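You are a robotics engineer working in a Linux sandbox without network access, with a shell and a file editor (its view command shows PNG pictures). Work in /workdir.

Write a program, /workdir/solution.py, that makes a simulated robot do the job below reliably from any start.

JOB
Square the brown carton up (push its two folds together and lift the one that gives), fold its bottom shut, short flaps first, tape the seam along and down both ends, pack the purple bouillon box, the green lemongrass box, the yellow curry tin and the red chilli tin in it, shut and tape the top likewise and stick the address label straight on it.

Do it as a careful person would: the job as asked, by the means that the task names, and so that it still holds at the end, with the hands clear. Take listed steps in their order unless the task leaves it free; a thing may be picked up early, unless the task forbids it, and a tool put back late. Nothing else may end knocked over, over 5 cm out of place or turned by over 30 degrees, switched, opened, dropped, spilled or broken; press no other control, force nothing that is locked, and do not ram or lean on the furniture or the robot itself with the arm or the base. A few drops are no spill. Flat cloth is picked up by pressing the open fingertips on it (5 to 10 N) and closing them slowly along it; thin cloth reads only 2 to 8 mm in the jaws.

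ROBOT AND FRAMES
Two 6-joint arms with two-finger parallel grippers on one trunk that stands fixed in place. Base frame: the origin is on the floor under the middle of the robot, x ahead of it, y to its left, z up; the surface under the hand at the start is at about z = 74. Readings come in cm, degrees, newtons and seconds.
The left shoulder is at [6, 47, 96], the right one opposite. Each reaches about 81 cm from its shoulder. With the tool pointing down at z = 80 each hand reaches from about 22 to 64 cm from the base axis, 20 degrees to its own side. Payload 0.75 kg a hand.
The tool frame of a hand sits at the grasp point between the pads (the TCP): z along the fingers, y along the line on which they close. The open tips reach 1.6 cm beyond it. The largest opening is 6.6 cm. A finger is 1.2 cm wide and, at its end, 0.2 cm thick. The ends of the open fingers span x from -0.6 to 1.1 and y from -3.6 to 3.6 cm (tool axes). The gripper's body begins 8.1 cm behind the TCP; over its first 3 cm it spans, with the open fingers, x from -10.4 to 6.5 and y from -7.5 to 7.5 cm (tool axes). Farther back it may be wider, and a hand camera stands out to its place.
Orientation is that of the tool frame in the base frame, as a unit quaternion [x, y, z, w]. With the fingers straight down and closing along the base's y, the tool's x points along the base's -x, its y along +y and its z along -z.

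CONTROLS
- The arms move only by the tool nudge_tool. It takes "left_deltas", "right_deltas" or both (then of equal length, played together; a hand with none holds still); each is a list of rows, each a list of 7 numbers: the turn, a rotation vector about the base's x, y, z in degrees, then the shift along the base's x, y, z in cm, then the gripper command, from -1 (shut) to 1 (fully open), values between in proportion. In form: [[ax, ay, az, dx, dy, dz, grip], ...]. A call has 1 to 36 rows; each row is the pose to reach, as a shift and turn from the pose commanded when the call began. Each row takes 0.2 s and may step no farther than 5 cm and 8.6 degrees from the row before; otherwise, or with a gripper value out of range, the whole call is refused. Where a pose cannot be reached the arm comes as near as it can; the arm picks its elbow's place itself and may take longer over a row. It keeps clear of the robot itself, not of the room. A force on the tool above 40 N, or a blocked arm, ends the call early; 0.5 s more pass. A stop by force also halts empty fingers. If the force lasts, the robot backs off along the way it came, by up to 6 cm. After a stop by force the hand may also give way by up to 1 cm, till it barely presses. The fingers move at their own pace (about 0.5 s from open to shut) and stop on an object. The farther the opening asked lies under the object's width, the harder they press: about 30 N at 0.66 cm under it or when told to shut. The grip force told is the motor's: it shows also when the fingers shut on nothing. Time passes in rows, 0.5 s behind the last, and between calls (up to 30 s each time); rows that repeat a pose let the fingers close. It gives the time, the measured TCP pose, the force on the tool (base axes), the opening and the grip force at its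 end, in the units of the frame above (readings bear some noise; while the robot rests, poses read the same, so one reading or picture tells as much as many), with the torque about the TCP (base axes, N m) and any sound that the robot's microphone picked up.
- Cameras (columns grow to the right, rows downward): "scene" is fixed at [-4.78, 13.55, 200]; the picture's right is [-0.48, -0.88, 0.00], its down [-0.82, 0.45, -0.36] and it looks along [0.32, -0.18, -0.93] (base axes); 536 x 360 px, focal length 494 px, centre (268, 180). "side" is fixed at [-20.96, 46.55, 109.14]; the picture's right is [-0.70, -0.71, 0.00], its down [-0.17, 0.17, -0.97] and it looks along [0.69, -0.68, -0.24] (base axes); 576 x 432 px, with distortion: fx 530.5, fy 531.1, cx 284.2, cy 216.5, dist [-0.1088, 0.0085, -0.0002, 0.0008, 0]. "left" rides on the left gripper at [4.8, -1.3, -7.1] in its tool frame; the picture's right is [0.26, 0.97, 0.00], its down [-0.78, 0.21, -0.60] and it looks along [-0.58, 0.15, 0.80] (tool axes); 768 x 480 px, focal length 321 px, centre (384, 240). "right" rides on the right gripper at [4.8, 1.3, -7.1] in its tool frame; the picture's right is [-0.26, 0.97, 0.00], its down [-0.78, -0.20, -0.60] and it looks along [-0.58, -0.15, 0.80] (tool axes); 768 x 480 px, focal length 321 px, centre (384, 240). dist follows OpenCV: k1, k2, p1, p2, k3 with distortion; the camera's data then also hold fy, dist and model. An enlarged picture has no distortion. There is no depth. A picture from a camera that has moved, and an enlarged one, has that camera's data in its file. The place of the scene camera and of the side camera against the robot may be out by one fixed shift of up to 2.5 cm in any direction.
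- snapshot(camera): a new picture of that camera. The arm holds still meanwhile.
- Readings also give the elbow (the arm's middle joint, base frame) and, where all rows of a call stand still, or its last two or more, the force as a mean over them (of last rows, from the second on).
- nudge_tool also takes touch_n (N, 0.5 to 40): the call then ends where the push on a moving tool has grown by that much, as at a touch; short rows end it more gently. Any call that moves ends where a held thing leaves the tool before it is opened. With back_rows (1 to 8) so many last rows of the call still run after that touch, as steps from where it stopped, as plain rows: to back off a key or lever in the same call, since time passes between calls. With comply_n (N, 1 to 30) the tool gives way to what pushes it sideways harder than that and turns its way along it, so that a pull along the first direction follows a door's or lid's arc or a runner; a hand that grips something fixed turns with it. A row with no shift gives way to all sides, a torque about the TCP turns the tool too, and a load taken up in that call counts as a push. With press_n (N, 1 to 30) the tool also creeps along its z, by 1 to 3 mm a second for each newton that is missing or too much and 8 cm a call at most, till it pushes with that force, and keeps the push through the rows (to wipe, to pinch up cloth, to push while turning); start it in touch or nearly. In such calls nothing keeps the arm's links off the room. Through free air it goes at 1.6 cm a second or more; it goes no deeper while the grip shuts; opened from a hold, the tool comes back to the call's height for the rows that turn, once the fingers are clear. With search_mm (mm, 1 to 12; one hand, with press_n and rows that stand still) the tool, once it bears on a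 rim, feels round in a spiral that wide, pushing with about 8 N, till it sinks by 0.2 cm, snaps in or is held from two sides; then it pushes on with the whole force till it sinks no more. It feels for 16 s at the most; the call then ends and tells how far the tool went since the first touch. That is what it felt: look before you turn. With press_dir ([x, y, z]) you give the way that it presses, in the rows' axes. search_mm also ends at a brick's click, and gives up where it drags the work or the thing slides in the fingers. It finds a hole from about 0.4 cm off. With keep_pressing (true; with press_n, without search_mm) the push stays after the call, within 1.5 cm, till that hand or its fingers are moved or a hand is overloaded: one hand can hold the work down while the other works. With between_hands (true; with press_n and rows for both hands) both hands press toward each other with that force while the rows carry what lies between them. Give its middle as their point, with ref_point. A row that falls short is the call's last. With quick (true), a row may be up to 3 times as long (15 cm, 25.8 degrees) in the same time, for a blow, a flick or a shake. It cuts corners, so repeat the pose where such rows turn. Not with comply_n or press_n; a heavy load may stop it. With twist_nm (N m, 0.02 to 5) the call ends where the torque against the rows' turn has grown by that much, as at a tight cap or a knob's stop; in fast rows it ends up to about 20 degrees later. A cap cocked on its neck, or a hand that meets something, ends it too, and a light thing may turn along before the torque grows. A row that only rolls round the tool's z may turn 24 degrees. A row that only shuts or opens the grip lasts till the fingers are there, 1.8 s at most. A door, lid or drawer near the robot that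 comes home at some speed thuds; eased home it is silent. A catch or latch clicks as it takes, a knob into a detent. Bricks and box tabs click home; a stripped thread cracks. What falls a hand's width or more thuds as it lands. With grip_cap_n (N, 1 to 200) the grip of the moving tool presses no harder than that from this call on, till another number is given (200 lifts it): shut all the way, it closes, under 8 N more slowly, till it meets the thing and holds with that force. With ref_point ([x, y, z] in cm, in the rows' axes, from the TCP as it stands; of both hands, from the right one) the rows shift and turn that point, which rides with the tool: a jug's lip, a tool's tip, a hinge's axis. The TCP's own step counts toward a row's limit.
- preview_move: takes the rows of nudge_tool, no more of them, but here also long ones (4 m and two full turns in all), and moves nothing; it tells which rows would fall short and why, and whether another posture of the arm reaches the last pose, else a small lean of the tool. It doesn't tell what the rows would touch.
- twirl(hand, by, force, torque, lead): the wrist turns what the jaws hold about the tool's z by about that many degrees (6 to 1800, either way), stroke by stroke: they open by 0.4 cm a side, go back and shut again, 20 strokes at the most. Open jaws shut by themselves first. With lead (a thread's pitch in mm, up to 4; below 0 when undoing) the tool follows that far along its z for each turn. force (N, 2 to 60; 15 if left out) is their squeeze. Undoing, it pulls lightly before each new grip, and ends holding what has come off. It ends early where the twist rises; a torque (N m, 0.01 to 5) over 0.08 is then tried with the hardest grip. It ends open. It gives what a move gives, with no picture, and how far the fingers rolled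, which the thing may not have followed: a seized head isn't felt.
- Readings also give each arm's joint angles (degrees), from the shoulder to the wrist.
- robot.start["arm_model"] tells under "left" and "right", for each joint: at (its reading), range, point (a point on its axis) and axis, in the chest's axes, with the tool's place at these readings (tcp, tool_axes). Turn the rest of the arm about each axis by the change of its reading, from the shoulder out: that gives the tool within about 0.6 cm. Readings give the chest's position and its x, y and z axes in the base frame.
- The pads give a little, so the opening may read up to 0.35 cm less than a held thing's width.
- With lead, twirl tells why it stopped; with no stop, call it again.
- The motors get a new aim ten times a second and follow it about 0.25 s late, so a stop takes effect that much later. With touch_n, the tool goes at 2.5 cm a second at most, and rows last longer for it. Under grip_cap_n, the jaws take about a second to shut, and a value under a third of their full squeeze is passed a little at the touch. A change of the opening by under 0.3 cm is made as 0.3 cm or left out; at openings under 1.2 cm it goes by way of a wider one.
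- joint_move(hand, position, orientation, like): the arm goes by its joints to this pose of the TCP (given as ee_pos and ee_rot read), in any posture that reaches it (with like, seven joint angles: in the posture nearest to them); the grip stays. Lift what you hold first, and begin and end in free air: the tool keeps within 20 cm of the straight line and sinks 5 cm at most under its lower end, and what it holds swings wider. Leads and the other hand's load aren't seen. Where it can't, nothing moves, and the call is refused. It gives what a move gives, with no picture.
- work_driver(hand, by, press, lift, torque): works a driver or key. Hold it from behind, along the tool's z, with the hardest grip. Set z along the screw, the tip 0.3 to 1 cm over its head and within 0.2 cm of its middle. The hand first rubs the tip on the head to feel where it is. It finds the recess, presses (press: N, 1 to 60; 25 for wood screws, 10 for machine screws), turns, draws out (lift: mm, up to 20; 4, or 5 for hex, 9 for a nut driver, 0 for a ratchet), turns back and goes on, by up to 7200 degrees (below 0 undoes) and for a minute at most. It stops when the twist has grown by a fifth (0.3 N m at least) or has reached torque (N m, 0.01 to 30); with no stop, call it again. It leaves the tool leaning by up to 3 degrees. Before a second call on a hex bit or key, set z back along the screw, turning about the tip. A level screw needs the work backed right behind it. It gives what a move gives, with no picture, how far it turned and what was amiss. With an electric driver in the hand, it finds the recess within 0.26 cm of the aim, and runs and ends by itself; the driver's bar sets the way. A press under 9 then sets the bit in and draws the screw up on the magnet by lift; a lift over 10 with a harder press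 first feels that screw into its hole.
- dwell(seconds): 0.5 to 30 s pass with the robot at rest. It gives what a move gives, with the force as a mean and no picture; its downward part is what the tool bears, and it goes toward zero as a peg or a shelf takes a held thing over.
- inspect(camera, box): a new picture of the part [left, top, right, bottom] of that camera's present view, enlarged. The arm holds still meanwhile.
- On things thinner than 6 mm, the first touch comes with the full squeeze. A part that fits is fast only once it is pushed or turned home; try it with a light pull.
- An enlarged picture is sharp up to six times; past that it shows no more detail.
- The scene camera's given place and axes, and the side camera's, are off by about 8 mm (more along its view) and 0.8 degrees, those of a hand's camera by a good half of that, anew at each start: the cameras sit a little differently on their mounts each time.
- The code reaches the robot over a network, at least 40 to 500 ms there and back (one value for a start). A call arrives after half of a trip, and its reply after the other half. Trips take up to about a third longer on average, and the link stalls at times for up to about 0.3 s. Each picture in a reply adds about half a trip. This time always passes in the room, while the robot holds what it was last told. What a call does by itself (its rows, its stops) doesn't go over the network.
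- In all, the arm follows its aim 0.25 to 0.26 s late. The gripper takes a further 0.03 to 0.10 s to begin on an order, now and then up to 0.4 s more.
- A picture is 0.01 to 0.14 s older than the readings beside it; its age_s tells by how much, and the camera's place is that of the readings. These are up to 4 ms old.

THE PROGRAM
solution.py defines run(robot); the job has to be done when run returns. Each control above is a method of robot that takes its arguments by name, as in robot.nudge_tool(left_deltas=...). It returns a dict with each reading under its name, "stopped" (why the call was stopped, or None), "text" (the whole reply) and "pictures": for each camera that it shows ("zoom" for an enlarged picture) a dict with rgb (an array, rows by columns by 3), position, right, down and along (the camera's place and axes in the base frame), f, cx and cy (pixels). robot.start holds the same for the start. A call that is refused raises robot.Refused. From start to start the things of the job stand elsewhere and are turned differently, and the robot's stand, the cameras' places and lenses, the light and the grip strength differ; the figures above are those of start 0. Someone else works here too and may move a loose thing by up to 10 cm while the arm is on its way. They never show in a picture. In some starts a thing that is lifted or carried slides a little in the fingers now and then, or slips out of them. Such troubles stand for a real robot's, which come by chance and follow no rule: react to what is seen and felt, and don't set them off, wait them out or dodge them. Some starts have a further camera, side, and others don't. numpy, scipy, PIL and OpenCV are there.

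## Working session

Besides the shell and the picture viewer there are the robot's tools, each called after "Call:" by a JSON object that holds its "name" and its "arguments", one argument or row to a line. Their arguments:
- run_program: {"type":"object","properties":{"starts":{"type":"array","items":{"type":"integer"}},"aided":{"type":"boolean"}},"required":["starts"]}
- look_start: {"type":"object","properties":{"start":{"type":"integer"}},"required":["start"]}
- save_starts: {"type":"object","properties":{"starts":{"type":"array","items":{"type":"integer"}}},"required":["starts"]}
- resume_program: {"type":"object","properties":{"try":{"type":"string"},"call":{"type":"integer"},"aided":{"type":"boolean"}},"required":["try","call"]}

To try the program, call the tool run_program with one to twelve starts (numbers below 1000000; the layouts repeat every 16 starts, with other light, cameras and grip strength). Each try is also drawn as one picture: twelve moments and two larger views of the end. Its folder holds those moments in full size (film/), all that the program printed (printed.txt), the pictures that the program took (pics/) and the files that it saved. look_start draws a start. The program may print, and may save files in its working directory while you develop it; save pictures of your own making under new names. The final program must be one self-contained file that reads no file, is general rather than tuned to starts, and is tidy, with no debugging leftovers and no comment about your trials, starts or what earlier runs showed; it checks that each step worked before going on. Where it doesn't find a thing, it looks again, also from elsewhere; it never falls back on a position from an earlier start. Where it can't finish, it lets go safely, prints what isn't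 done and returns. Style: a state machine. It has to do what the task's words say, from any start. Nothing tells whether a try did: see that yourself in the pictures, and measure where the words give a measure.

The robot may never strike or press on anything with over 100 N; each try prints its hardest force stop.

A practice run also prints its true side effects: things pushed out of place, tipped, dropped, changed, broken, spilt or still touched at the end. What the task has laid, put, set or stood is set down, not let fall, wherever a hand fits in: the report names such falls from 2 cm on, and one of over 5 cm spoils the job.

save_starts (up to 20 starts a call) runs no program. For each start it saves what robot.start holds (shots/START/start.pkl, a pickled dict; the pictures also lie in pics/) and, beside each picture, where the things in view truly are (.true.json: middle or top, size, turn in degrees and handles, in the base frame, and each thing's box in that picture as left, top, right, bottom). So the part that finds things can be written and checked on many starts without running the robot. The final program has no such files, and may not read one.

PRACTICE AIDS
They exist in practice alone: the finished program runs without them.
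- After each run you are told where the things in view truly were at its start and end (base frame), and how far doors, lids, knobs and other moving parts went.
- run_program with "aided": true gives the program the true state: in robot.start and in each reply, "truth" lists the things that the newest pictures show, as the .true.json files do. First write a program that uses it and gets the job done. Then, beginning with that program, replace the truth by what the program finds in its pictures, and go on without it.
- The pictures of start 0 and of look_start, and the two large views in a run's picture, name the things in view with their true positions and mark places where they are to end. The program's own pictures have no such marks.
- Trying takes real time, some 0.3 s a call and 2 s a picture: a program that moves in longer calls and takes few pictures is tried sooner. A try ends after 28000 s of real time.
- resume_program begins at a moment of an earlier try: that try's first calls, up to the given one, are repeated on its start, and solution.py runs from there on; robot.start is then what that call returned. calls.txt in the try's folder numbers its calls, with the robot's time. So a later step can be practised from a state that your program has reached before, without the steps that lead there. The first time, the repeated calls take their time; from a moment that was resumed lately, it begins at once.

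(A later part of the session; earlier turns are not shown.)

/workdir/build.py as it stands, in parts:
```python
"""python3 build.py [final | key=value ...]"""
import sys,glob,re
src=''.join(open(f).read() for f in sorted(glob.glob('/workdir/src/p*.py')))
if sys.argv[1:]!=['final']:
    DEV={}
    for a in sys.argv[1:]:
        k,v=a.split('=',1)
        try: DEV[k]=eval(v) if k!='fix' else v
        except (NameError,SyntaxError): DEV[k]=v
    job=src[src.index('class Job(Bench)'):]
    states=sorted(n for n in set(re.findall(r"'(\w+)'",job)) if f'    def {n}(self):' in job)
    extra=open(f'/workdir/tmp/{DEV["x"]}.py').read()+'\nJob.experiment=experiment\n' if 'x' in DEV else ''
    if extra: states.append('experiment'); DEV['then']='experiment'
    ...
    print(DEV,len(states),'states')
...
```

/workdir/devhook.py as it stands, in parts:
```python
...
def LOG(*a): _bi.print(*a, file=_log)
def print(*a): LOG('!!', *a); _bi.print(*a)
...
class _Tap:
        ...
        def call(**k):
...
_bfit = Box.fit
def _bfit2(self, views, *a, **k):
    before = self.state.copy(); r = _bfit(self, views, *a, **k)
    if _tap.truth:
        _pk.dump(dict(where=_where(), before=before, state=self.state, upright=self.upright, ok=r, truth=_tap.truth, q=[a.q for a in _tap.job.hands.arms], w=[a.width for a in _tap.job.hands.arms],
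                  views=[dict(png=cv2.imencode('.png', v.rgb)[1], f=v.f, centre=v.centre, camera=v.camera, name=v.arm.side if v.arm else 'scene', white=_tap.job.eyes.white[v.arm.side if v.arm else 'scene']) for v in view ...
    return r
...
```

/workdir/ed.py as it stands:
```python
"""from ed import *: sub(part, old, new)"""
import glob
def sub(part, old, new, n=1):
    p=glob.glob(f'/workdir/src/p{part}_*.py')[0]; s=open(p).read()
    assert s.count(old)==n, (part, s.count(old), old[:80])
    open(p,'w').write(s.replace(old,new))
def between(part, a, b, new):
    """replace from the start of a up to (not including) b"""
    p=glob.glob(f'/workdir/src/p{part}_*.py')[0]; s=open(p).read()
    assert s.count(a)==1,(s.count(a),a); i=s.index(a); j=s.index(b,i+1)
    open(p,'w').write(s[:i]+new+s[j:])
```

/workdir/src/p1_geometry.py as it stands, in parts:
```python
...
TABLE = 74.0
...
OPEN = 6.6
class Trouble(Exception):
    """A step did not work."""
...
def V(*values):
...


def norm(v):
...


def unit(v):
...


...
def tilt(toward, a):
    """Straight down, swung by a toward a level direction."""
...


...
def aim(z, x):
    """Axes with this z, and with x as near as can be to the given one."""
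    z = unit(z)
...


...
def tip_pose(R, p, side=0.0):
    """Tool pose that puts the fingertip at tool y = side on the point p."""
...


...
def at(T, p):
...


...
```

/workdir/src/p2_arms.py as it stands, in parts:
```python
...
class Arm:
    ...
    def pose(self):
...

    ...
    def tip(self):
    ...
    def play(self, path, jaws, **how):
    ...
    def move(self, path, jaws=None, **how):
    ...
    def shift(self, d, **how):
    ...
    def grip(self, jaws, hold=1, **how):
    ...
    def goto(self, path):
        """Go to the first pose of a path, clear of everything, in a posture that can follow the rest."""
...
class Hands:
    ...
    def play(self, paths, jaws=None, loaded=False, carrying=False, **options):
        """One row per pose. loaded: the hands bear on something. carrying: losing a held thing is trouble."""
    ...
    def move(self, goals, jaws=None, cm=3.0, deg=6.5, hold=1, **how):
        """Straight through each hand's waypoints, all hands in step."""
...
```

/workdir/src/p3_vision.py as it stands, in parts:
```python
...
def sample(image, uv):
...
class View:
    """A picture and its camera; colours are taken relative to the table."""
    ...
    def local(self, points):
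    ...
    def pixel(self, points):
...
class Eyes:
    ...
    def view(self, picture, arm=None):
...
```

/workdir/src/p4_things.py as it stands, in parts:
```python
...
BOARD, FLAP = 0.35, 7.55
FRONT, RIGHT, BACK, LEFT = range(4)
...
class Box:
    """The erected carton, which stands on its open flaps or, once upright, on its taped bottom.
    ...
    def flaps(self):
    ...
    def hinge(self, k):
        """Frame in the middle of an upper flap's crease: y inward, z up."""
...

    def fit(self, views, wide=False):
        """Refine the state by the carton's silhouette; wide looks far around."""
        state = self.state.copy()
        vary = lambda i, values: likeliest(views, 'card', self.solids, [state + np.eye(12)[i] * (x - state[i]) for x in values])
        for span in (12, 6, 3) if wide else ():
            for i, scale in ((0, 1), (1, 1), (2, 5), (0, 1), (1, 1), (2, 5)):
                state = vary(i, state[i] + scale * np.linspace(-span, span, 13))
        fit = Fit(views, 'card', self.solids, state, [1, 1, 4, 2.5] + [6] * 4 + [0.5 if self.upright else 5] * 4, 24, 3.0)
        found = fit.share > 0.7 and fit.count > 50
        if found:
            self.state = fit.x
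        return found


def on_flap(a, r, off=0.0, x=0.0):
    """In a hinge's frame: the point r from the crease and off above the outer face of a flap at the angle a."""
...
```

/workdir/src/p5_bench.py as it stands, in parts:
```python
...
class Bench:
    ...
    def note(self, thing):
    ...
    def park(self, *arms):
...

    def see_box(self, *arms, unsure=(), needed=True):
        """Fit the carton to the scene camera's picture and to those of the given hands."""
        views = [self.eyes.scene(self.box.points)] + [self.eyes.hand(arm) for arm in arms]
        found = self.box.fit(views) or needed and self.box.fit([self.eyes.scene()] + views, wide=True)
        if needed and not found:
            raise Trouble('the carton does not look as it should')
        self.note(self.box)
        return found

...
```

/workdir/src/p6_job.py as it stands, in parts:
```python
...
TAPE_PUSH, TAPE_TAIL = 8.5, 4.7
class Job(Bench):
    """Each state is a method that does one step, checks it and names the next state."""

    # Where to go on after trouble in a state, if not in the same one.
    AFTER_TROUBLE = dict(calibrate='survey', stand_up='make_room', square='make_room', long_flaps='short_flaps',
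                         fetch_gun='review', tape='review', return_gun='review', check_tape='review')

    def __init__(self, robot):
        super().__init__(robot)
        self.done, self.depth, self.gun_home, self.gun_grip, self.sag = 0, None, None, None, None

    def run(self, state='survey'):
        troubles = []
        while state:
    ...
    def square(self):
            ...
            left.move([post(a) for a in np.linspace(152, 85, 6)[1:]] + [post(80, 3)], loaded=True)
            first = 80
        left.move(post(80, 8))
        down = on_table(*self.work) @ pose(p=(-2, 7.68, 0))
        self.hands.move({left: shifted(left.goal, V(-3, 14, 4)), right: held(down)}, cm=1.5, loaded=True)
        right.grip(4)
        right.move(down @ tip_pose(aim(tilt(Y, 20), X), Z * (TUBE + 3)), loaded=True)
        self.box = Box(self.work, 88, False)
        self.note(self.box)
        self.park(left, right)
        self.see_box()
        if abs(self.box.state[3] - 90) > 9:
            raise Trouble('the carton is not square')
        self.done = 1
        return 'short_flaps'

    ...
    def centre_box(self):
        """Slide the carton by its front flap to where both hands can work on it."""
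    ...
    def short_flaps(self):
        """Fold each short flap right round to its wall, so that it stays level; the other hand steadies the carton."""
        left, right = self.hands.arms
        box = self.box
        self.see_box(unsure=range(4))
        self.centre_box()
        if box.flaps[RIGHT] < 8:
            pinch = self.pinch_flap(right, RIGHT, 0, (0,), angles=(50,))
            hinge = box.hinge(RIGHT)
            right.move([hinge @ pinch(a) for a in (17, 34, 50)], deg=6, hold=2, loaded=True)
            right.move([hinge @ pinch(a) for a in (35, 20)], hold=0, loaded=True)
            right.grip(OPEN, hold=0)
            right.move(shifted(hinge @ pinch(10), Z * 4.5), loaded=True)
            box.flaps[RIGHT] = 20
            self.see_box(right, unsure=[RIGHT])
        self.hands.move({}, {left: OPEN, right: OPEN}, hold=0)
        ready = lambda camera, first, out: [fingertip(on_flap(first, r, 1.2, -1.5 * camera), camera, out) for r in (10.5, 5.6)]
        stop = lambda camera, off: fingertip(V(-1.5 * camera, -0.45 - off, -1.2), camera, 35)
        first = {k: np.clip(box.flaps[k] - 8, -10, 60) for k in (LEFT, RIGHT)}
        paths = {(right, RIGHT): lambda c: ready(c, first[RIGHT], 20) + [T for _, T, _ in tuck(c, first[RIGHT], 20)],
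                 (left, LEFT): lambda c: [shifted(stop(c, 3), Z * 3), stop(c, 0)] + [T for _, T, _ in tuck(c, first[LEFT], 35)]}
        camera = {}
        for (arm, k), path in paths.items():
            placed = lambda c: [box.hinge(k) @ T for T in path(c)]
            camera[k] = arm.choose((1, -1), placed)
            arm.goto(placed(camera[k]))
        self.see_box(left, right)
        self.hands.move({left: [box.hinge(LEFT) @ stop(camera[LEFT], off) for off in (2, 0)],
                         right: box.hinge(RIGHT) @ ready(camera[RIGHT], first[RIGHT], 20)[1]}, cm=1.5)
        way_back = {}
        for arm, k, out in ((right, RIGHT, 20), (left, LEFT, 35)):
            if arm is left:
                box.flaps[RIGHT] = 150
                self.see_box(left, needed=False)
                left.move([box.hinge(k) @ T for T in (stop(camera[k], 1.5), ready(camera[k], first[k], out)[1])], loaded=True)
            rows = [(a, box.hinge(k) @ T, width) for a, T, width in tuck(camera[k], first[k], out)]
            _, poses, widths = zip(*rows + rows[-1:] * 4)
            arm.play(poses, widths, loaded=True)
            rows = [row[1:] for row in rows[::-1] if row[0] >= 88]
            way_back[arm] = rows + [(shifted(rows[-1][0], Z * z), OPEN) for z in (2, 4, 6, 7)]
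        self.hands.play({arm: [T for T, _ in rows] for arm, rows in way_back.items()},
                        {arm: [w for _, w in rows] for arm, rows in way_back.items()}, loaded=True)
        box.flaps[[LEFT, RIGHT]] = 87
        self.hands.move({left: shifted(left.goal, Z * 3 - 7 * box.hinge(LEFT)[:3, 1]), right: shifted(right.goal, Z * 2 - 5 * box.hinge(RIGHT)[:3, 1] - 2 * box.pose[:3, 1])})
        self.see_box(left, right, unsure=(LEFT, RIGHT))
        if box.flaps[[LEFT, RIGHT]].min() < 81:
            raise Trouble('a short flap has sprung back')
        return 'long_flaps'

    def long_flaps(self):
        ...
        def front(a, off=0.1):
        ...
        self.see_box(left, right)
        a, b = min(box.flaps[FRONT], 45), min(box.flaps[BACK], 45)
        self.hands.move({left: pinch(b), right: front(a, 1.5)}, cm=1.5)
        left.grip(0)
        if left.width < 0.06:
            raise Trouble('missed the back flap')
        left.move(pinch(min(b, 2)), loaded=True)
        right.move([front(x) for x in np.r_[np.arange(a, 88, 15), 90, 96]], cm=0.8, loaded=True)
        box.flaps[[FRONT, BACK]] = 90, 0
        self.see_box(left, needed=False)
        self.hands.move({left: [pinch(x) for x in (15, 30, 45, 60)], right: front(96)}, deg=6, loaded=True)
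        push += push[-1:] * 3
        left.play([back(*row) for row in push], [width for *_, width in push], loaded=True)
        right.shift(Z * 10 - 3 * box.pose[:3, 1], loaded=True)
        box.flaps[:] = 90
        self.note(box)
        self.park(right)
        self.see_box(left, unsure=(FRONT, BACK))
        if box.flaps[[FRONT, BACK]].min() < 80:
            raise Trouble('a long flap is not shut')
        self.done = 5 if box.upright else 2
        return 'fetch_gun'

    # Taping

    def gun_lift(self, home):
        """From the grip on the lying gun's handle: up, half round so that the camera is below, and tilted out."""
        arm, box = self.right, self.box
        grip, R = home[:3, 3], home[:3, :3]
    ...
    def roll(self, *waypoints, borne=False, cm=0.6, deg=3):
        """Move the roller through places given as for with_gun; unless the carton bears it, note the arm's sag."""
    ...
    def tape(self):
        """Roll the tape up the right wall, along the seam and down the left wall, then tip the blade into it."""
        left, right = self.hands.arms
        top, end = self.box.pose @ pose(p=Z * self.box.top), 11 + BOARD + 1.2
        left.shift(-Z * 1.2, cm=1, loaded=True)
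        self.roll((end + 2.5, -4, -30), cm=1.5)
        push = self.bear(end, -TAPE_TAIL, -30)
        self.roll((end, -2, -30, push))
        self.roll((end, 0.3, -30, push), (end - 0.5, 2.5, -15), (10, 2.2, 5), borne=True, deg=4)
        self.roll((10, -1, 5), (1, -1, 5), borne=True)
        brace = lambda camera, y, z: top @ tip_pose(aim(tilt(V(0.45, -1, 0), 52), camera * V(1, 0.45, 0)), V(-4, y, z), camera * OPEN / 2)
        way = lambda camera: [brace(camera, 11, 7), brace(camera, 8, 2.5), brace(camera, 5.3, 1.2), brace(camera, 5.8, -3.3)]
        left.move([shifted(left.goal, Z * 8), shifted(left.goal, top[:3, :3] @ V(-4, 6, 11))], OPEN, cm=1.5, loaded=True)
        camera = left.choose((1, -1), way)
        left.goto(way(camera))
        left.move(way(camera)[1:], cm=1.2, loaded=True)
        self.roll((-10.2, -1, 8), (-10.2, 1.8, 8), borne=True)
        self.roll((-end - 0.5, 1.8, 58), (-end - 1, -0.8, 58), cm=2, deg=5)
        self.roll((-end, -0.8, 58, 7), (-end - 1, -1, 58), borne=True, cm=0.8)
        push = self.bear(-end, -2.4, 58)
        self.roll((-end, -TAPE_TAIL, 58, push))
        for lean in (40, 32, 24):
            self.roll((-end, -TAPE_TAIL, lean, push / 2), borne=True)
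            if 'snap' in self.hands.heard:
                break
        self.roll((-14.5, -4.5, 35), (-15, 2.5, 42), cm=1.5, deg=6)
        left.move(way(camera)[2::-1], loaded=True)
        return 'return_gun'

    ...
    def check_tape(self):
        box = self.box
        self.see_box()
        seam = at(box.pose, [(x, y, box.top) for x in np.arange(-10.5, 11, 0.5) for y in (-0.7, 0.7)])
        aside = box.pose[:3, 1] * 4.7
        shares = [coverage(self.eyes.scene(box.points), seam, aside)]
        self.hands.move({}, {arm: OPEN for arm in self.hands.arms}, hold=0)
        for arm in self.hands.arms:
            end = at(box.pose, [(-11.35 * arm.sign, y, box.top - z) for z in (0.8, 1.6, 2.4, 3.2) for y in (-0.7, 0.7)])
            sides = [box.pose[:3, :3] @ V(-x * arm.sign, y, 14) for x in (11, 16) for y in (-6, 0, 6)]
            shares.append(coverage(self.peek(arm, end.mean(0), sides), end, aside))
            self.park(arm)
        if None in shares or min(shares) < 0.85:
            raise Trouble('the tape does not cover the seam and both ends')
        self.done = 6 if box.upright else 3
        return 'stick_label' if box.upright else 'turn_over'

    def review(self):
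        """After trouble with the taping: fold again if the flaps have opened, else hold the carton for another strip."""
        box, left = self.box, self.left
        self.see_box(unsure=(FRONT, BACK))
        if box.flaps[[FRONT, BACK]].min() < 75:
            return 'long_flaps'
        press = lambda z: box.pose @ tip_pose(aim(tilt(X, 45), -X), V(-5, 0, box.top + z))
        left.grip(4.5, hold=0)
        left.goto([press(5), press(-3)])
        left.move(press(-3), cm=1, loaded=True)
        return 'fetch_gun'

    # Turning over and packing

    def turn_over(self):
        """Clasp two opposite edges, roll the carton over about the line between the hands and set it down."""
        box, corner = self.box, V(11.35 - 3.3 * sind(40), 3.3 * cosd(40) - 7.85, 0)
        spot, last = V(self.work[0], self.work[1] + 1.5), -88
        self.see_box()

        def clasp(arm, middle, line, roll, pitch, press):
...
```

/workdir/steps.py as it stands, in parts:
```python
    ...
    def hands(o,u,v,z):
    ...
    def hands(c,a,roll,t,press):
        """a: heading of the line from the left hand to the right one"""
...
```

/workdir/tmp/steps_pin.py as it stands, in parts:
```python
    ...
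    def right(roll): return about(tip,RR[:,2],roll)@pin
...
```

```bash
cd /workdir
cat > tmp/t14.py <<'EOF'
import sys; sys.path.insert(0,'/workdir')
from lib import *
def load(f):
    d=pickle.load(open(f,'rb')); vs=[]
    for v in d['views']:
        C=v['camera']; w=View(dict(rgb=cv2.imdecode(v['png'],1)[...,::-1],f=v['f'],cx=v['centre'][0]+.5,cy=v['centre'][1]+.5,right=C[:3,0],down=C[:3,1],along=C[:3,2],position=C[:3,3]),v['white']); w.name=v['name']; vs.append(w)
    b=Box((0,0,0),90,d['upright']); b.state=d['state'].copy()
    t=[d['truth'].get(f"brown carton {n} {'top' if d['upright'] else 'bottom'} flap",{}).get('now',np.nan) for n in ('front','right','back','left')]
    return d,b,vs,np.array(t)
def steps(b,k,view,angles):
    xs=np.linspace(-1,1,13)*(9.5,6)[k%2]; H=b.hinge(k); out=[]
    L=np.log(view.light)
    for a in angles:
        e=at(H,[on_flap(a,FLAP,-BOARD/2,x) for x in xs]); uv=view.pixel(e); d=unit(uv[-1]-uv[0]); n=V(d[1],-d[0]); s=view.f/view.local(e)[:,2:]*0.55
        ok=((uv>20)&(uv<view.size-20)).all(1)&(view.local(e)[:,2]>3)
        p,q=uv+n*s,uv-n*s
        ok&=(sample(view.dark,p)+sample(view.dark,q)<1.2)
        if ok.sum()<4: out.append(np.nan); continue
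        out.append(abs(np.median((sample(L,p)-sample(L,q))[ok]))+abs(np.median((sample(view.chroma,p)-sample(view.chroma,q))[ok])))
    return np.array(out)
if __name__=='__main__':
    A=np.arange(-30,111,4)
    for f in sorted(glob.glob('runs/078_start[12][17]/box*')+glob.glob('runs/090*/box*')):
        d,b,vs,t=load(f); w=d['where'].split('<')[-1]
        if not any(x in w for x in ('flaps','review','check_tape')): continue
        s=''
        for k in range(4):
            S=np.array([steps(b,k,v,A) for v in vs]); m=np.sum(np.sqrt(np.nan_to_num(S,nan=0.05)),0)/len(vs)
            s+=f' | {t[k]:4.0f} fit{b.flaps[k]:4.0f} e{A[m.argmax()]:4d} {m.max():.2f}'
        print(f[5:8],f[-15:-12],f[-7:-4],w[:16].ljust(16),len(vs),s)
EOF
OMP_NUM_THREADS=1 python3 tmp/t14.py
```

```text
078 t17 183 short_flaps:1476 1  |  nan fit   5 e  -2 1.25 |  nan fit  -1 e  62 1.14 |  nan fit   3 e  26 1.17 |  nan fit   2 e   2 0.91
078 t17 187 short_flaps:1479 2  |    0 fit   5 e  -2 0.76 |   -1 fit  -1 e  -6 1.06 |    1 fit   3 e  22 0.69 |    2 fit   2 e   2 0.59
078 t17 195 short_flaps:1486 2  |    0 fit  -2 e  -2 0.79 |   20 fit  20 e  18 1.11 |    1 fit   3 e  -2 0.89 |    1 fit   3 e   2 0.61
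078 t17 203 short_flaps:1498 3  |    0 fit  -2 e  -2 0.56 |   20 fit  22 e  18 0.82 |    1 fit   3 e  -2 0.75 |    1 fit   2 e   2 0.45
078 t17 207 short_flaps:1505 2  |    0 fit  -2 e  -2 0.93 |  154 fit 152 e -30 0.82 |    1 fit   3 e  22 0.66 |    1 fit   3 e -22 0.51
078 t17 214 short_flaps:1516 3  |    0 fit   3 e  -2 0.77 |   92 fit  93 e  90 0.94 |    1 fit   2 e  -2 0.55 |   84 fit  87 e  86 1.24
078 t17 222 long_flaps:1542  3  |    0 fit   3 e  -2 0.70 |   92 fit  92 e  90 0.78 |    1 fit   2 e  -2 0.67 |   84 fit  87 e  90 0.92
078 t17 228 long_flaps:1551  2  |   83 fit  86 e  82 1.04 |   92 fit  88 e  94 1.09 |    2 fit   4 e  82 0.97 |   89 fit  87 e  94 0.99
078 t17 234 long_flaps:1559  2  |   90 fit  95 e  10 0.65 |   92 fit  86 e  86 0.53 |   90 fit  94 e 106 0.63 |   90 fit  90 e -30 0.71
078 t17 287 check_tape:1668  1  |  nan fit  95 e  -2 0.85 |  nan fit  85 e  22 0.85 |  nan fit  90 e  50 0.82 |  nan fit  90 e -26 0.88
078 t17 302 review:1684      1  |  nan fit  97 e  -2 0.85 |  nan fit  83 e  22 0.86 |  nan fit  78 e  50 0.81 |  nan fit  90 e -26 0.86
078 t17 355 check_tape:1668  1  |  nan fit  98 e  -2 0.84 |  nan fit  82 e  22 0.86 |  nan fit  75 e  50 0.83 |  nan fit  90 e -26 0.88
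078 t21 188 short_flaps:1476 1  |  nan fit  -1 e  -2 1.09 |  nan fit   0 e  -2 1.04 |  nan fit   2 e  42 1.15 |  nan fit   0 e   2 1.07
078 t21 192 short_flaps:1479 2  |    0 fit  -1 e  -2 0.69 |   -1 fit  -0 e   2 0.90 |    0 fit   2 e  50 0.96 |    0 fit   0 e   2 0.71
078 t21 200 short_flaps:1486 2  |    0 fit  -3 e  70 0.69 |   18 fit  19 e  38 0.73 |    0 fit   3 e  58 0.90 |    0 fit   1 e   2 0.70
078 t21 208 short_flaps:1498 3  |    0 fit  -2 e  -2 0.51 |   18 fit  19 e  14 0.77 |    0 fit   3 e  42 0.55 |    0 fit   1 e   2 0.54
078 t21 212 short_flaps:1505 2  |  nan fit  -2 e  -2 0.63 |  158 fit 149 e  14 0.74 |    0 fit   3 e  70 0.60 |    0 fit   1 e  34 0.58
078 t21 219 short_flaps:1516 3  |    0 fit  -0 e  -6 0.67 |   96 fit  90 e  98 0.93 |    0 fit   3 e   6 0.50 |   92 fit  87 e  90 1.21
078 t21 227 long_flaps:1542  3  |    0 fit  -0 e -30 0.63 |   96 fit  91 e  98 0.76 |    0 fit   1 e  -2 0.58 |   92 fit  87 e  94 0.88
078 t21 233 long_flaps:1551  2  |   85 fit  87 e  78 0.90 |   96 fit  91 e  98 1.12 |    2 fit   6 e  78 0.95 |   90 fit  87 e  90 1.06
078 t21 239 long_flaps:1559  2  |   90 fit  92 e -26 0.74 |   96 fit  88 e  78 0.51 |   90 fit  92 e 102 0.72 |   90 fit  90 e -30 0.68
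078 t21 288 check_tape:1668  1  |  nan fit  92 e  30 0.82 |  nan fit  87 e  14 0.91 |  nan fit  88 e  62 0.80 |  nan fit  90 e  -2 0.71
078 t21 303 review:1684      1  |  nan fit  92 e  26 0.83 |  nan fit  86 e  14 0.91 |  nan fit  84 e  62 0.80 |  nan fit  90 e  -2 0.70
090 t17 582 short_flaps:1482 1  |  -25 fit -27 e  -2 1.27 |   -0 fit   0 e -14 1.32 |  -26 fit -23 e  22 0.92 |   -1 fit   0 e  -2 1.14
090 t17 587 short_flaps:1485 2  |  -25 fit -27 e  -2 0.70 |   -0 fit  -0 e  -2 1.02 |  -26 fit -24 e -30 0.78 |   -1 fit  -0 e  -2 0.69
090 t17 595 short_flaps:1492 2  |  -25 fit -28 e  -2 0.75 |   19 fit  20 e  18 0.97 |  -26 fit -22 e -18 0.75 |   -1 fit  -0 e  -2 0.69
090 t17 603 short_flaps:1504 3  |  -25 fit -28 e  -6 0.56 |   19 fit  20 e  22 0.74 |  -26 fit -22 e -18 0.46 |   -1 fit   0 e 110 0.48
090 t17 607 short_flaps:1511 2  |  nan fit -27 e  -2 0.77 |  155 fit 149 e  18 0.72 |  nan fit -24 e -30 0.56 |   -1 fit   1 e  34 0.55
090 t17 614 short_flaps:1522 3  |  -25 fit -27 e -26 0.53 |   94 fit  87 e  98 0.81 |  -26 fit -23 e -30 0.56 |   84 fit  88 e  86 1.22
090 t17 624 long_flaps:1548  3  |  -25 fit -27 e -30 0.60 |   94 fit  85 e  98 0.89 |  -26 fit -23 e -30 0.76 |   84 fit  88 e  62 0.90
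090 t17 630 long_flaps:1557  2  |  -22 fit  90 e  90 0.70 |   94 fit  85 e  90 1.04 |   82 fit   0 e  66 0.84 |   89 fit  88 e  66 0.74
090 t17 636 long_flaps:1565  2  |   90 fit  90 e  14 0.65 |   94 fit  90 e  86 0.54 |   90 fit  90 e -26 0.64 |   90 fit  90 e -26 0.73
090 t17 637 long_flaps:1565  3  |   90 fit  98 e   2 0.82 |   94 fit  85 e  18 0.64 |   90 fit  97 e  10 0.57 |   90 fit  90 e -22 0.78
090 t17 685 check_tape:1703  1  |  nan fit  98 e  42 0.83 |  nan fit  84 e  18 0.98 |  nan fit  96 e  50 0.85 |  nan fit  90 e -18 0.78
```

```bash
cd /workdir && python3 - <<'EOF'
from ed import *
sub(4,'''    def fit(self, views, wide=False):
        """Refine the state''','''    def short_flap_angle(self, k, views):
        """The angle at which a short flap's free edge lies on the sharpest change of shade in the pictures."""
        def contrast(view, a):
            edge = at(self.hinge(k), [on_flap(a, FLAP, -BOARD / 2, x) for x in range(-6, 7)])
            uv = view.pixel(edge)
            d = unit(uv[-1] - uv[0])[::-1] * (1, -1) * 0.55 * view.f / view.local(edge)[:, 2:]
            free = ((uv > 20) & (uv < view.size - 20)).all(1) & (sample(view.dark, uv + d) + sample(view.dark, uv - d) < 1.2)
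            if free.sum() < 4:
                return 0.05
            return sum(abs(np.median((sample(x, uv + d) - sample(x, uv - d))[free])) for x in (np.log(view.light), view.chroma))
        return max(range(-10, 108, 3), key=lambda a: sum(np.sqrt(contrast(view, a)) for view in views))

    def fit(self, views, wide=False):
        """Refine the state''')
sub(5,'''    def see_box(self, *arms, unsure=(), needed=True):
        """Fit the carton to the scene camera's picture and to those of the given hands."""''','''    def see_box(self, *arms, needed=True):
        """Fit the carton to the scene camera's picture and to those of the given hands; gives the pictures."""''')
sub(5,"        self.note(self.box)\n        return found","        self.note(self.box)\n        return views")
sub(6,'''        self.see_box(unsure=range(4))
        self.centre_box()
        if box.flaps[RIGHT] < 8:''','''        if box.flaps[FRONT] > 30:
            return 'long_flaps'
        self.see_box()
        self.centre_box()
        if box.flaps[RIGHT] < 8:''')
sub(6,"self.see_box(right, unsure=[RIGHT])","self.see_box(right)")
sub(6,"first = {k: np.clip(box.flaps[k] - 8, -10, 60) for k in (LEFT, RIGHT)}","first = {LEFT: min(box.flaps[LEFT], 0) - 8, RIGHT: min(box.flaps[RIGHT], 20) - 8}")
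sub(6,"""                box.flaps[RIGHT] = 150
""","""                box.flaps[RIGHT] = 90
""")
sub(6,"""        self.hands.play({arm: [T for T, _ in rows] for arm, rows in way_back.items()},""","""        self.hands.call('dwell', seconds=4)
        self.hands.play({arm: [T for T, _ in rows] for arm, rows in way_back.items()},""")
sub(6,"""        self.see_box(left, right, unsure=(LEFT, RIGHT))
        if box.flaps[[LEFT, RIGHT]].min() < 81:
""","""        views = self.see_box(left, right)
        box.flaps[[LEFT, RIGHT]] = [box.short_flap_angle(k, views) for k in (LEFT, RIGHT)]
        LOG('    short flaps', box.flaps)
        if box.flaps[[LEFT, RIGHT]].min() < 78:
""")
sub(6,"""        self.centre_box()
        self.hands.move({}, {left: 5, right: OPEN}, hold=0)
""","""        box.flaps[[FRONT, BACK]] = np.minimum(box.flaps[[FRONT, BACK]], 50)
        self.centre_box()
        self.hands.move({}, {left: 5, right: OPEN}, hold=0)
""")
sub(6,"""        box.flaps[[FRONT, BACK]] = 90, 0
""","""        if norm(right.lag) > 2.5:
            raise Trouble('the front flap is stuck')
        box.flaps[[FRONT, BACK]] = 90, 0
""")
sub(6,"""        self.hands.move({left: [pinch(x) for x in (15, 30, 45, 60)], right: front(96)}, deg=6, loaded=True)
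""","""        self.hands.move({left: [pinch(x) for x in (15, 30, 45, 60)], right: front(96)}, deg=6, loaded=True)
        box.flaps[BACK] = 30
""")
sub(6,"""        right.shift(Z * 10 - 3 * box.pose[:3, 1], loaded=True)
        box.flaps[:] = 90
        self.note(box)
        self.park(right)
        self.see_box(left, unsure=(FRONT, BACK))
        if box.flaps[[FRONT, BACK]].min() < 80:
            raise Trouble('a long flap is not shut')
        self.done = 5 if box.upright else 2
        return 'fetch_gun'
""","""        box.flaps[:] = 90
        self.check_shut()
        right.shift(Z * 10 - 3 * box.pose[:3, 1], loaded=True)
        self.note(box)
        self.park(right)
        self.see_box(left)
        self.done = 5 if box.upright else 2
        return 'fetch_gun'

    def check_shut(self):
        \"\"\"The left hand, which presses on the seam, must have come to rest at the height of shut flaps.\"\"\"
        if abs(self.left.tip[2] - TABLE - self.box.top - 0.2) > 1:
            raise Trouble('the long flaps are not shut')
""")
between(6,"    def review(self):","    # Turning over and packing",'''    def hold_shut(self):
        """After trouble with the taping: press the long flaps down again for another strip."""
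        box, left = self.box, self.left
        self.see_box()
        press = lambda x, z: box.pose @ tip_pose(aim(tilt(X, 45), -X), V(x, 0, box.top + z))
        left.grip(OPEN, hold=0)
        left.goto([press(-5, 8), press(-6.3, -3)])
        left.move([press(-5, 0.5), press(-6.3, -3)], cm=1, hold=3, loaded=True)
        self.check_shut()
        self.see_box(left)
        return 'fetch_gun'

''')
sub(6,"fetch_gun='review', tape='review', return_gun='review', check_tape='review')","fetch_gun='hold_shut', tape='hold_shut', return_gun='check_tape', check_tape='hold_shut')")
sub(6,"        self.see_box(unsure=range(4))\n","        self.see_box()\n")
sub(6,"""        for lean in (40, 32, 24):
            self.roll((-end, -TAPE_TAIL, lean, push / 2), borne=True)
            if 'snap' in self.hands.heard:
                break
""","""        for lean in (40, 32, 24, 16):
            self.roll((-end, -TAPE_TAIL, lean, push / 2), borne=True)
            if 'snap' in self.hands.heard:
                break
        else:
            raise Trouble('the blade did not cut the tape')
""")
sub(6,"if None in shares or min(shares) < 0.85:","if None in shares or shares[0] < 0.93 or min(shares) < 0.85:")
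EOF
sed -i 's/^def _bfit2(self, views, \*a, \*\*k):/def _bfit2(self, views, *a, **k):/; s/    if _tap.truth:\n        _pk/XX/' devhook.py; grep -n unsure src/p[456]*; nproc; python3 build.py troubles=6
```

```text
2
{'troubles': 6} 18 states
```

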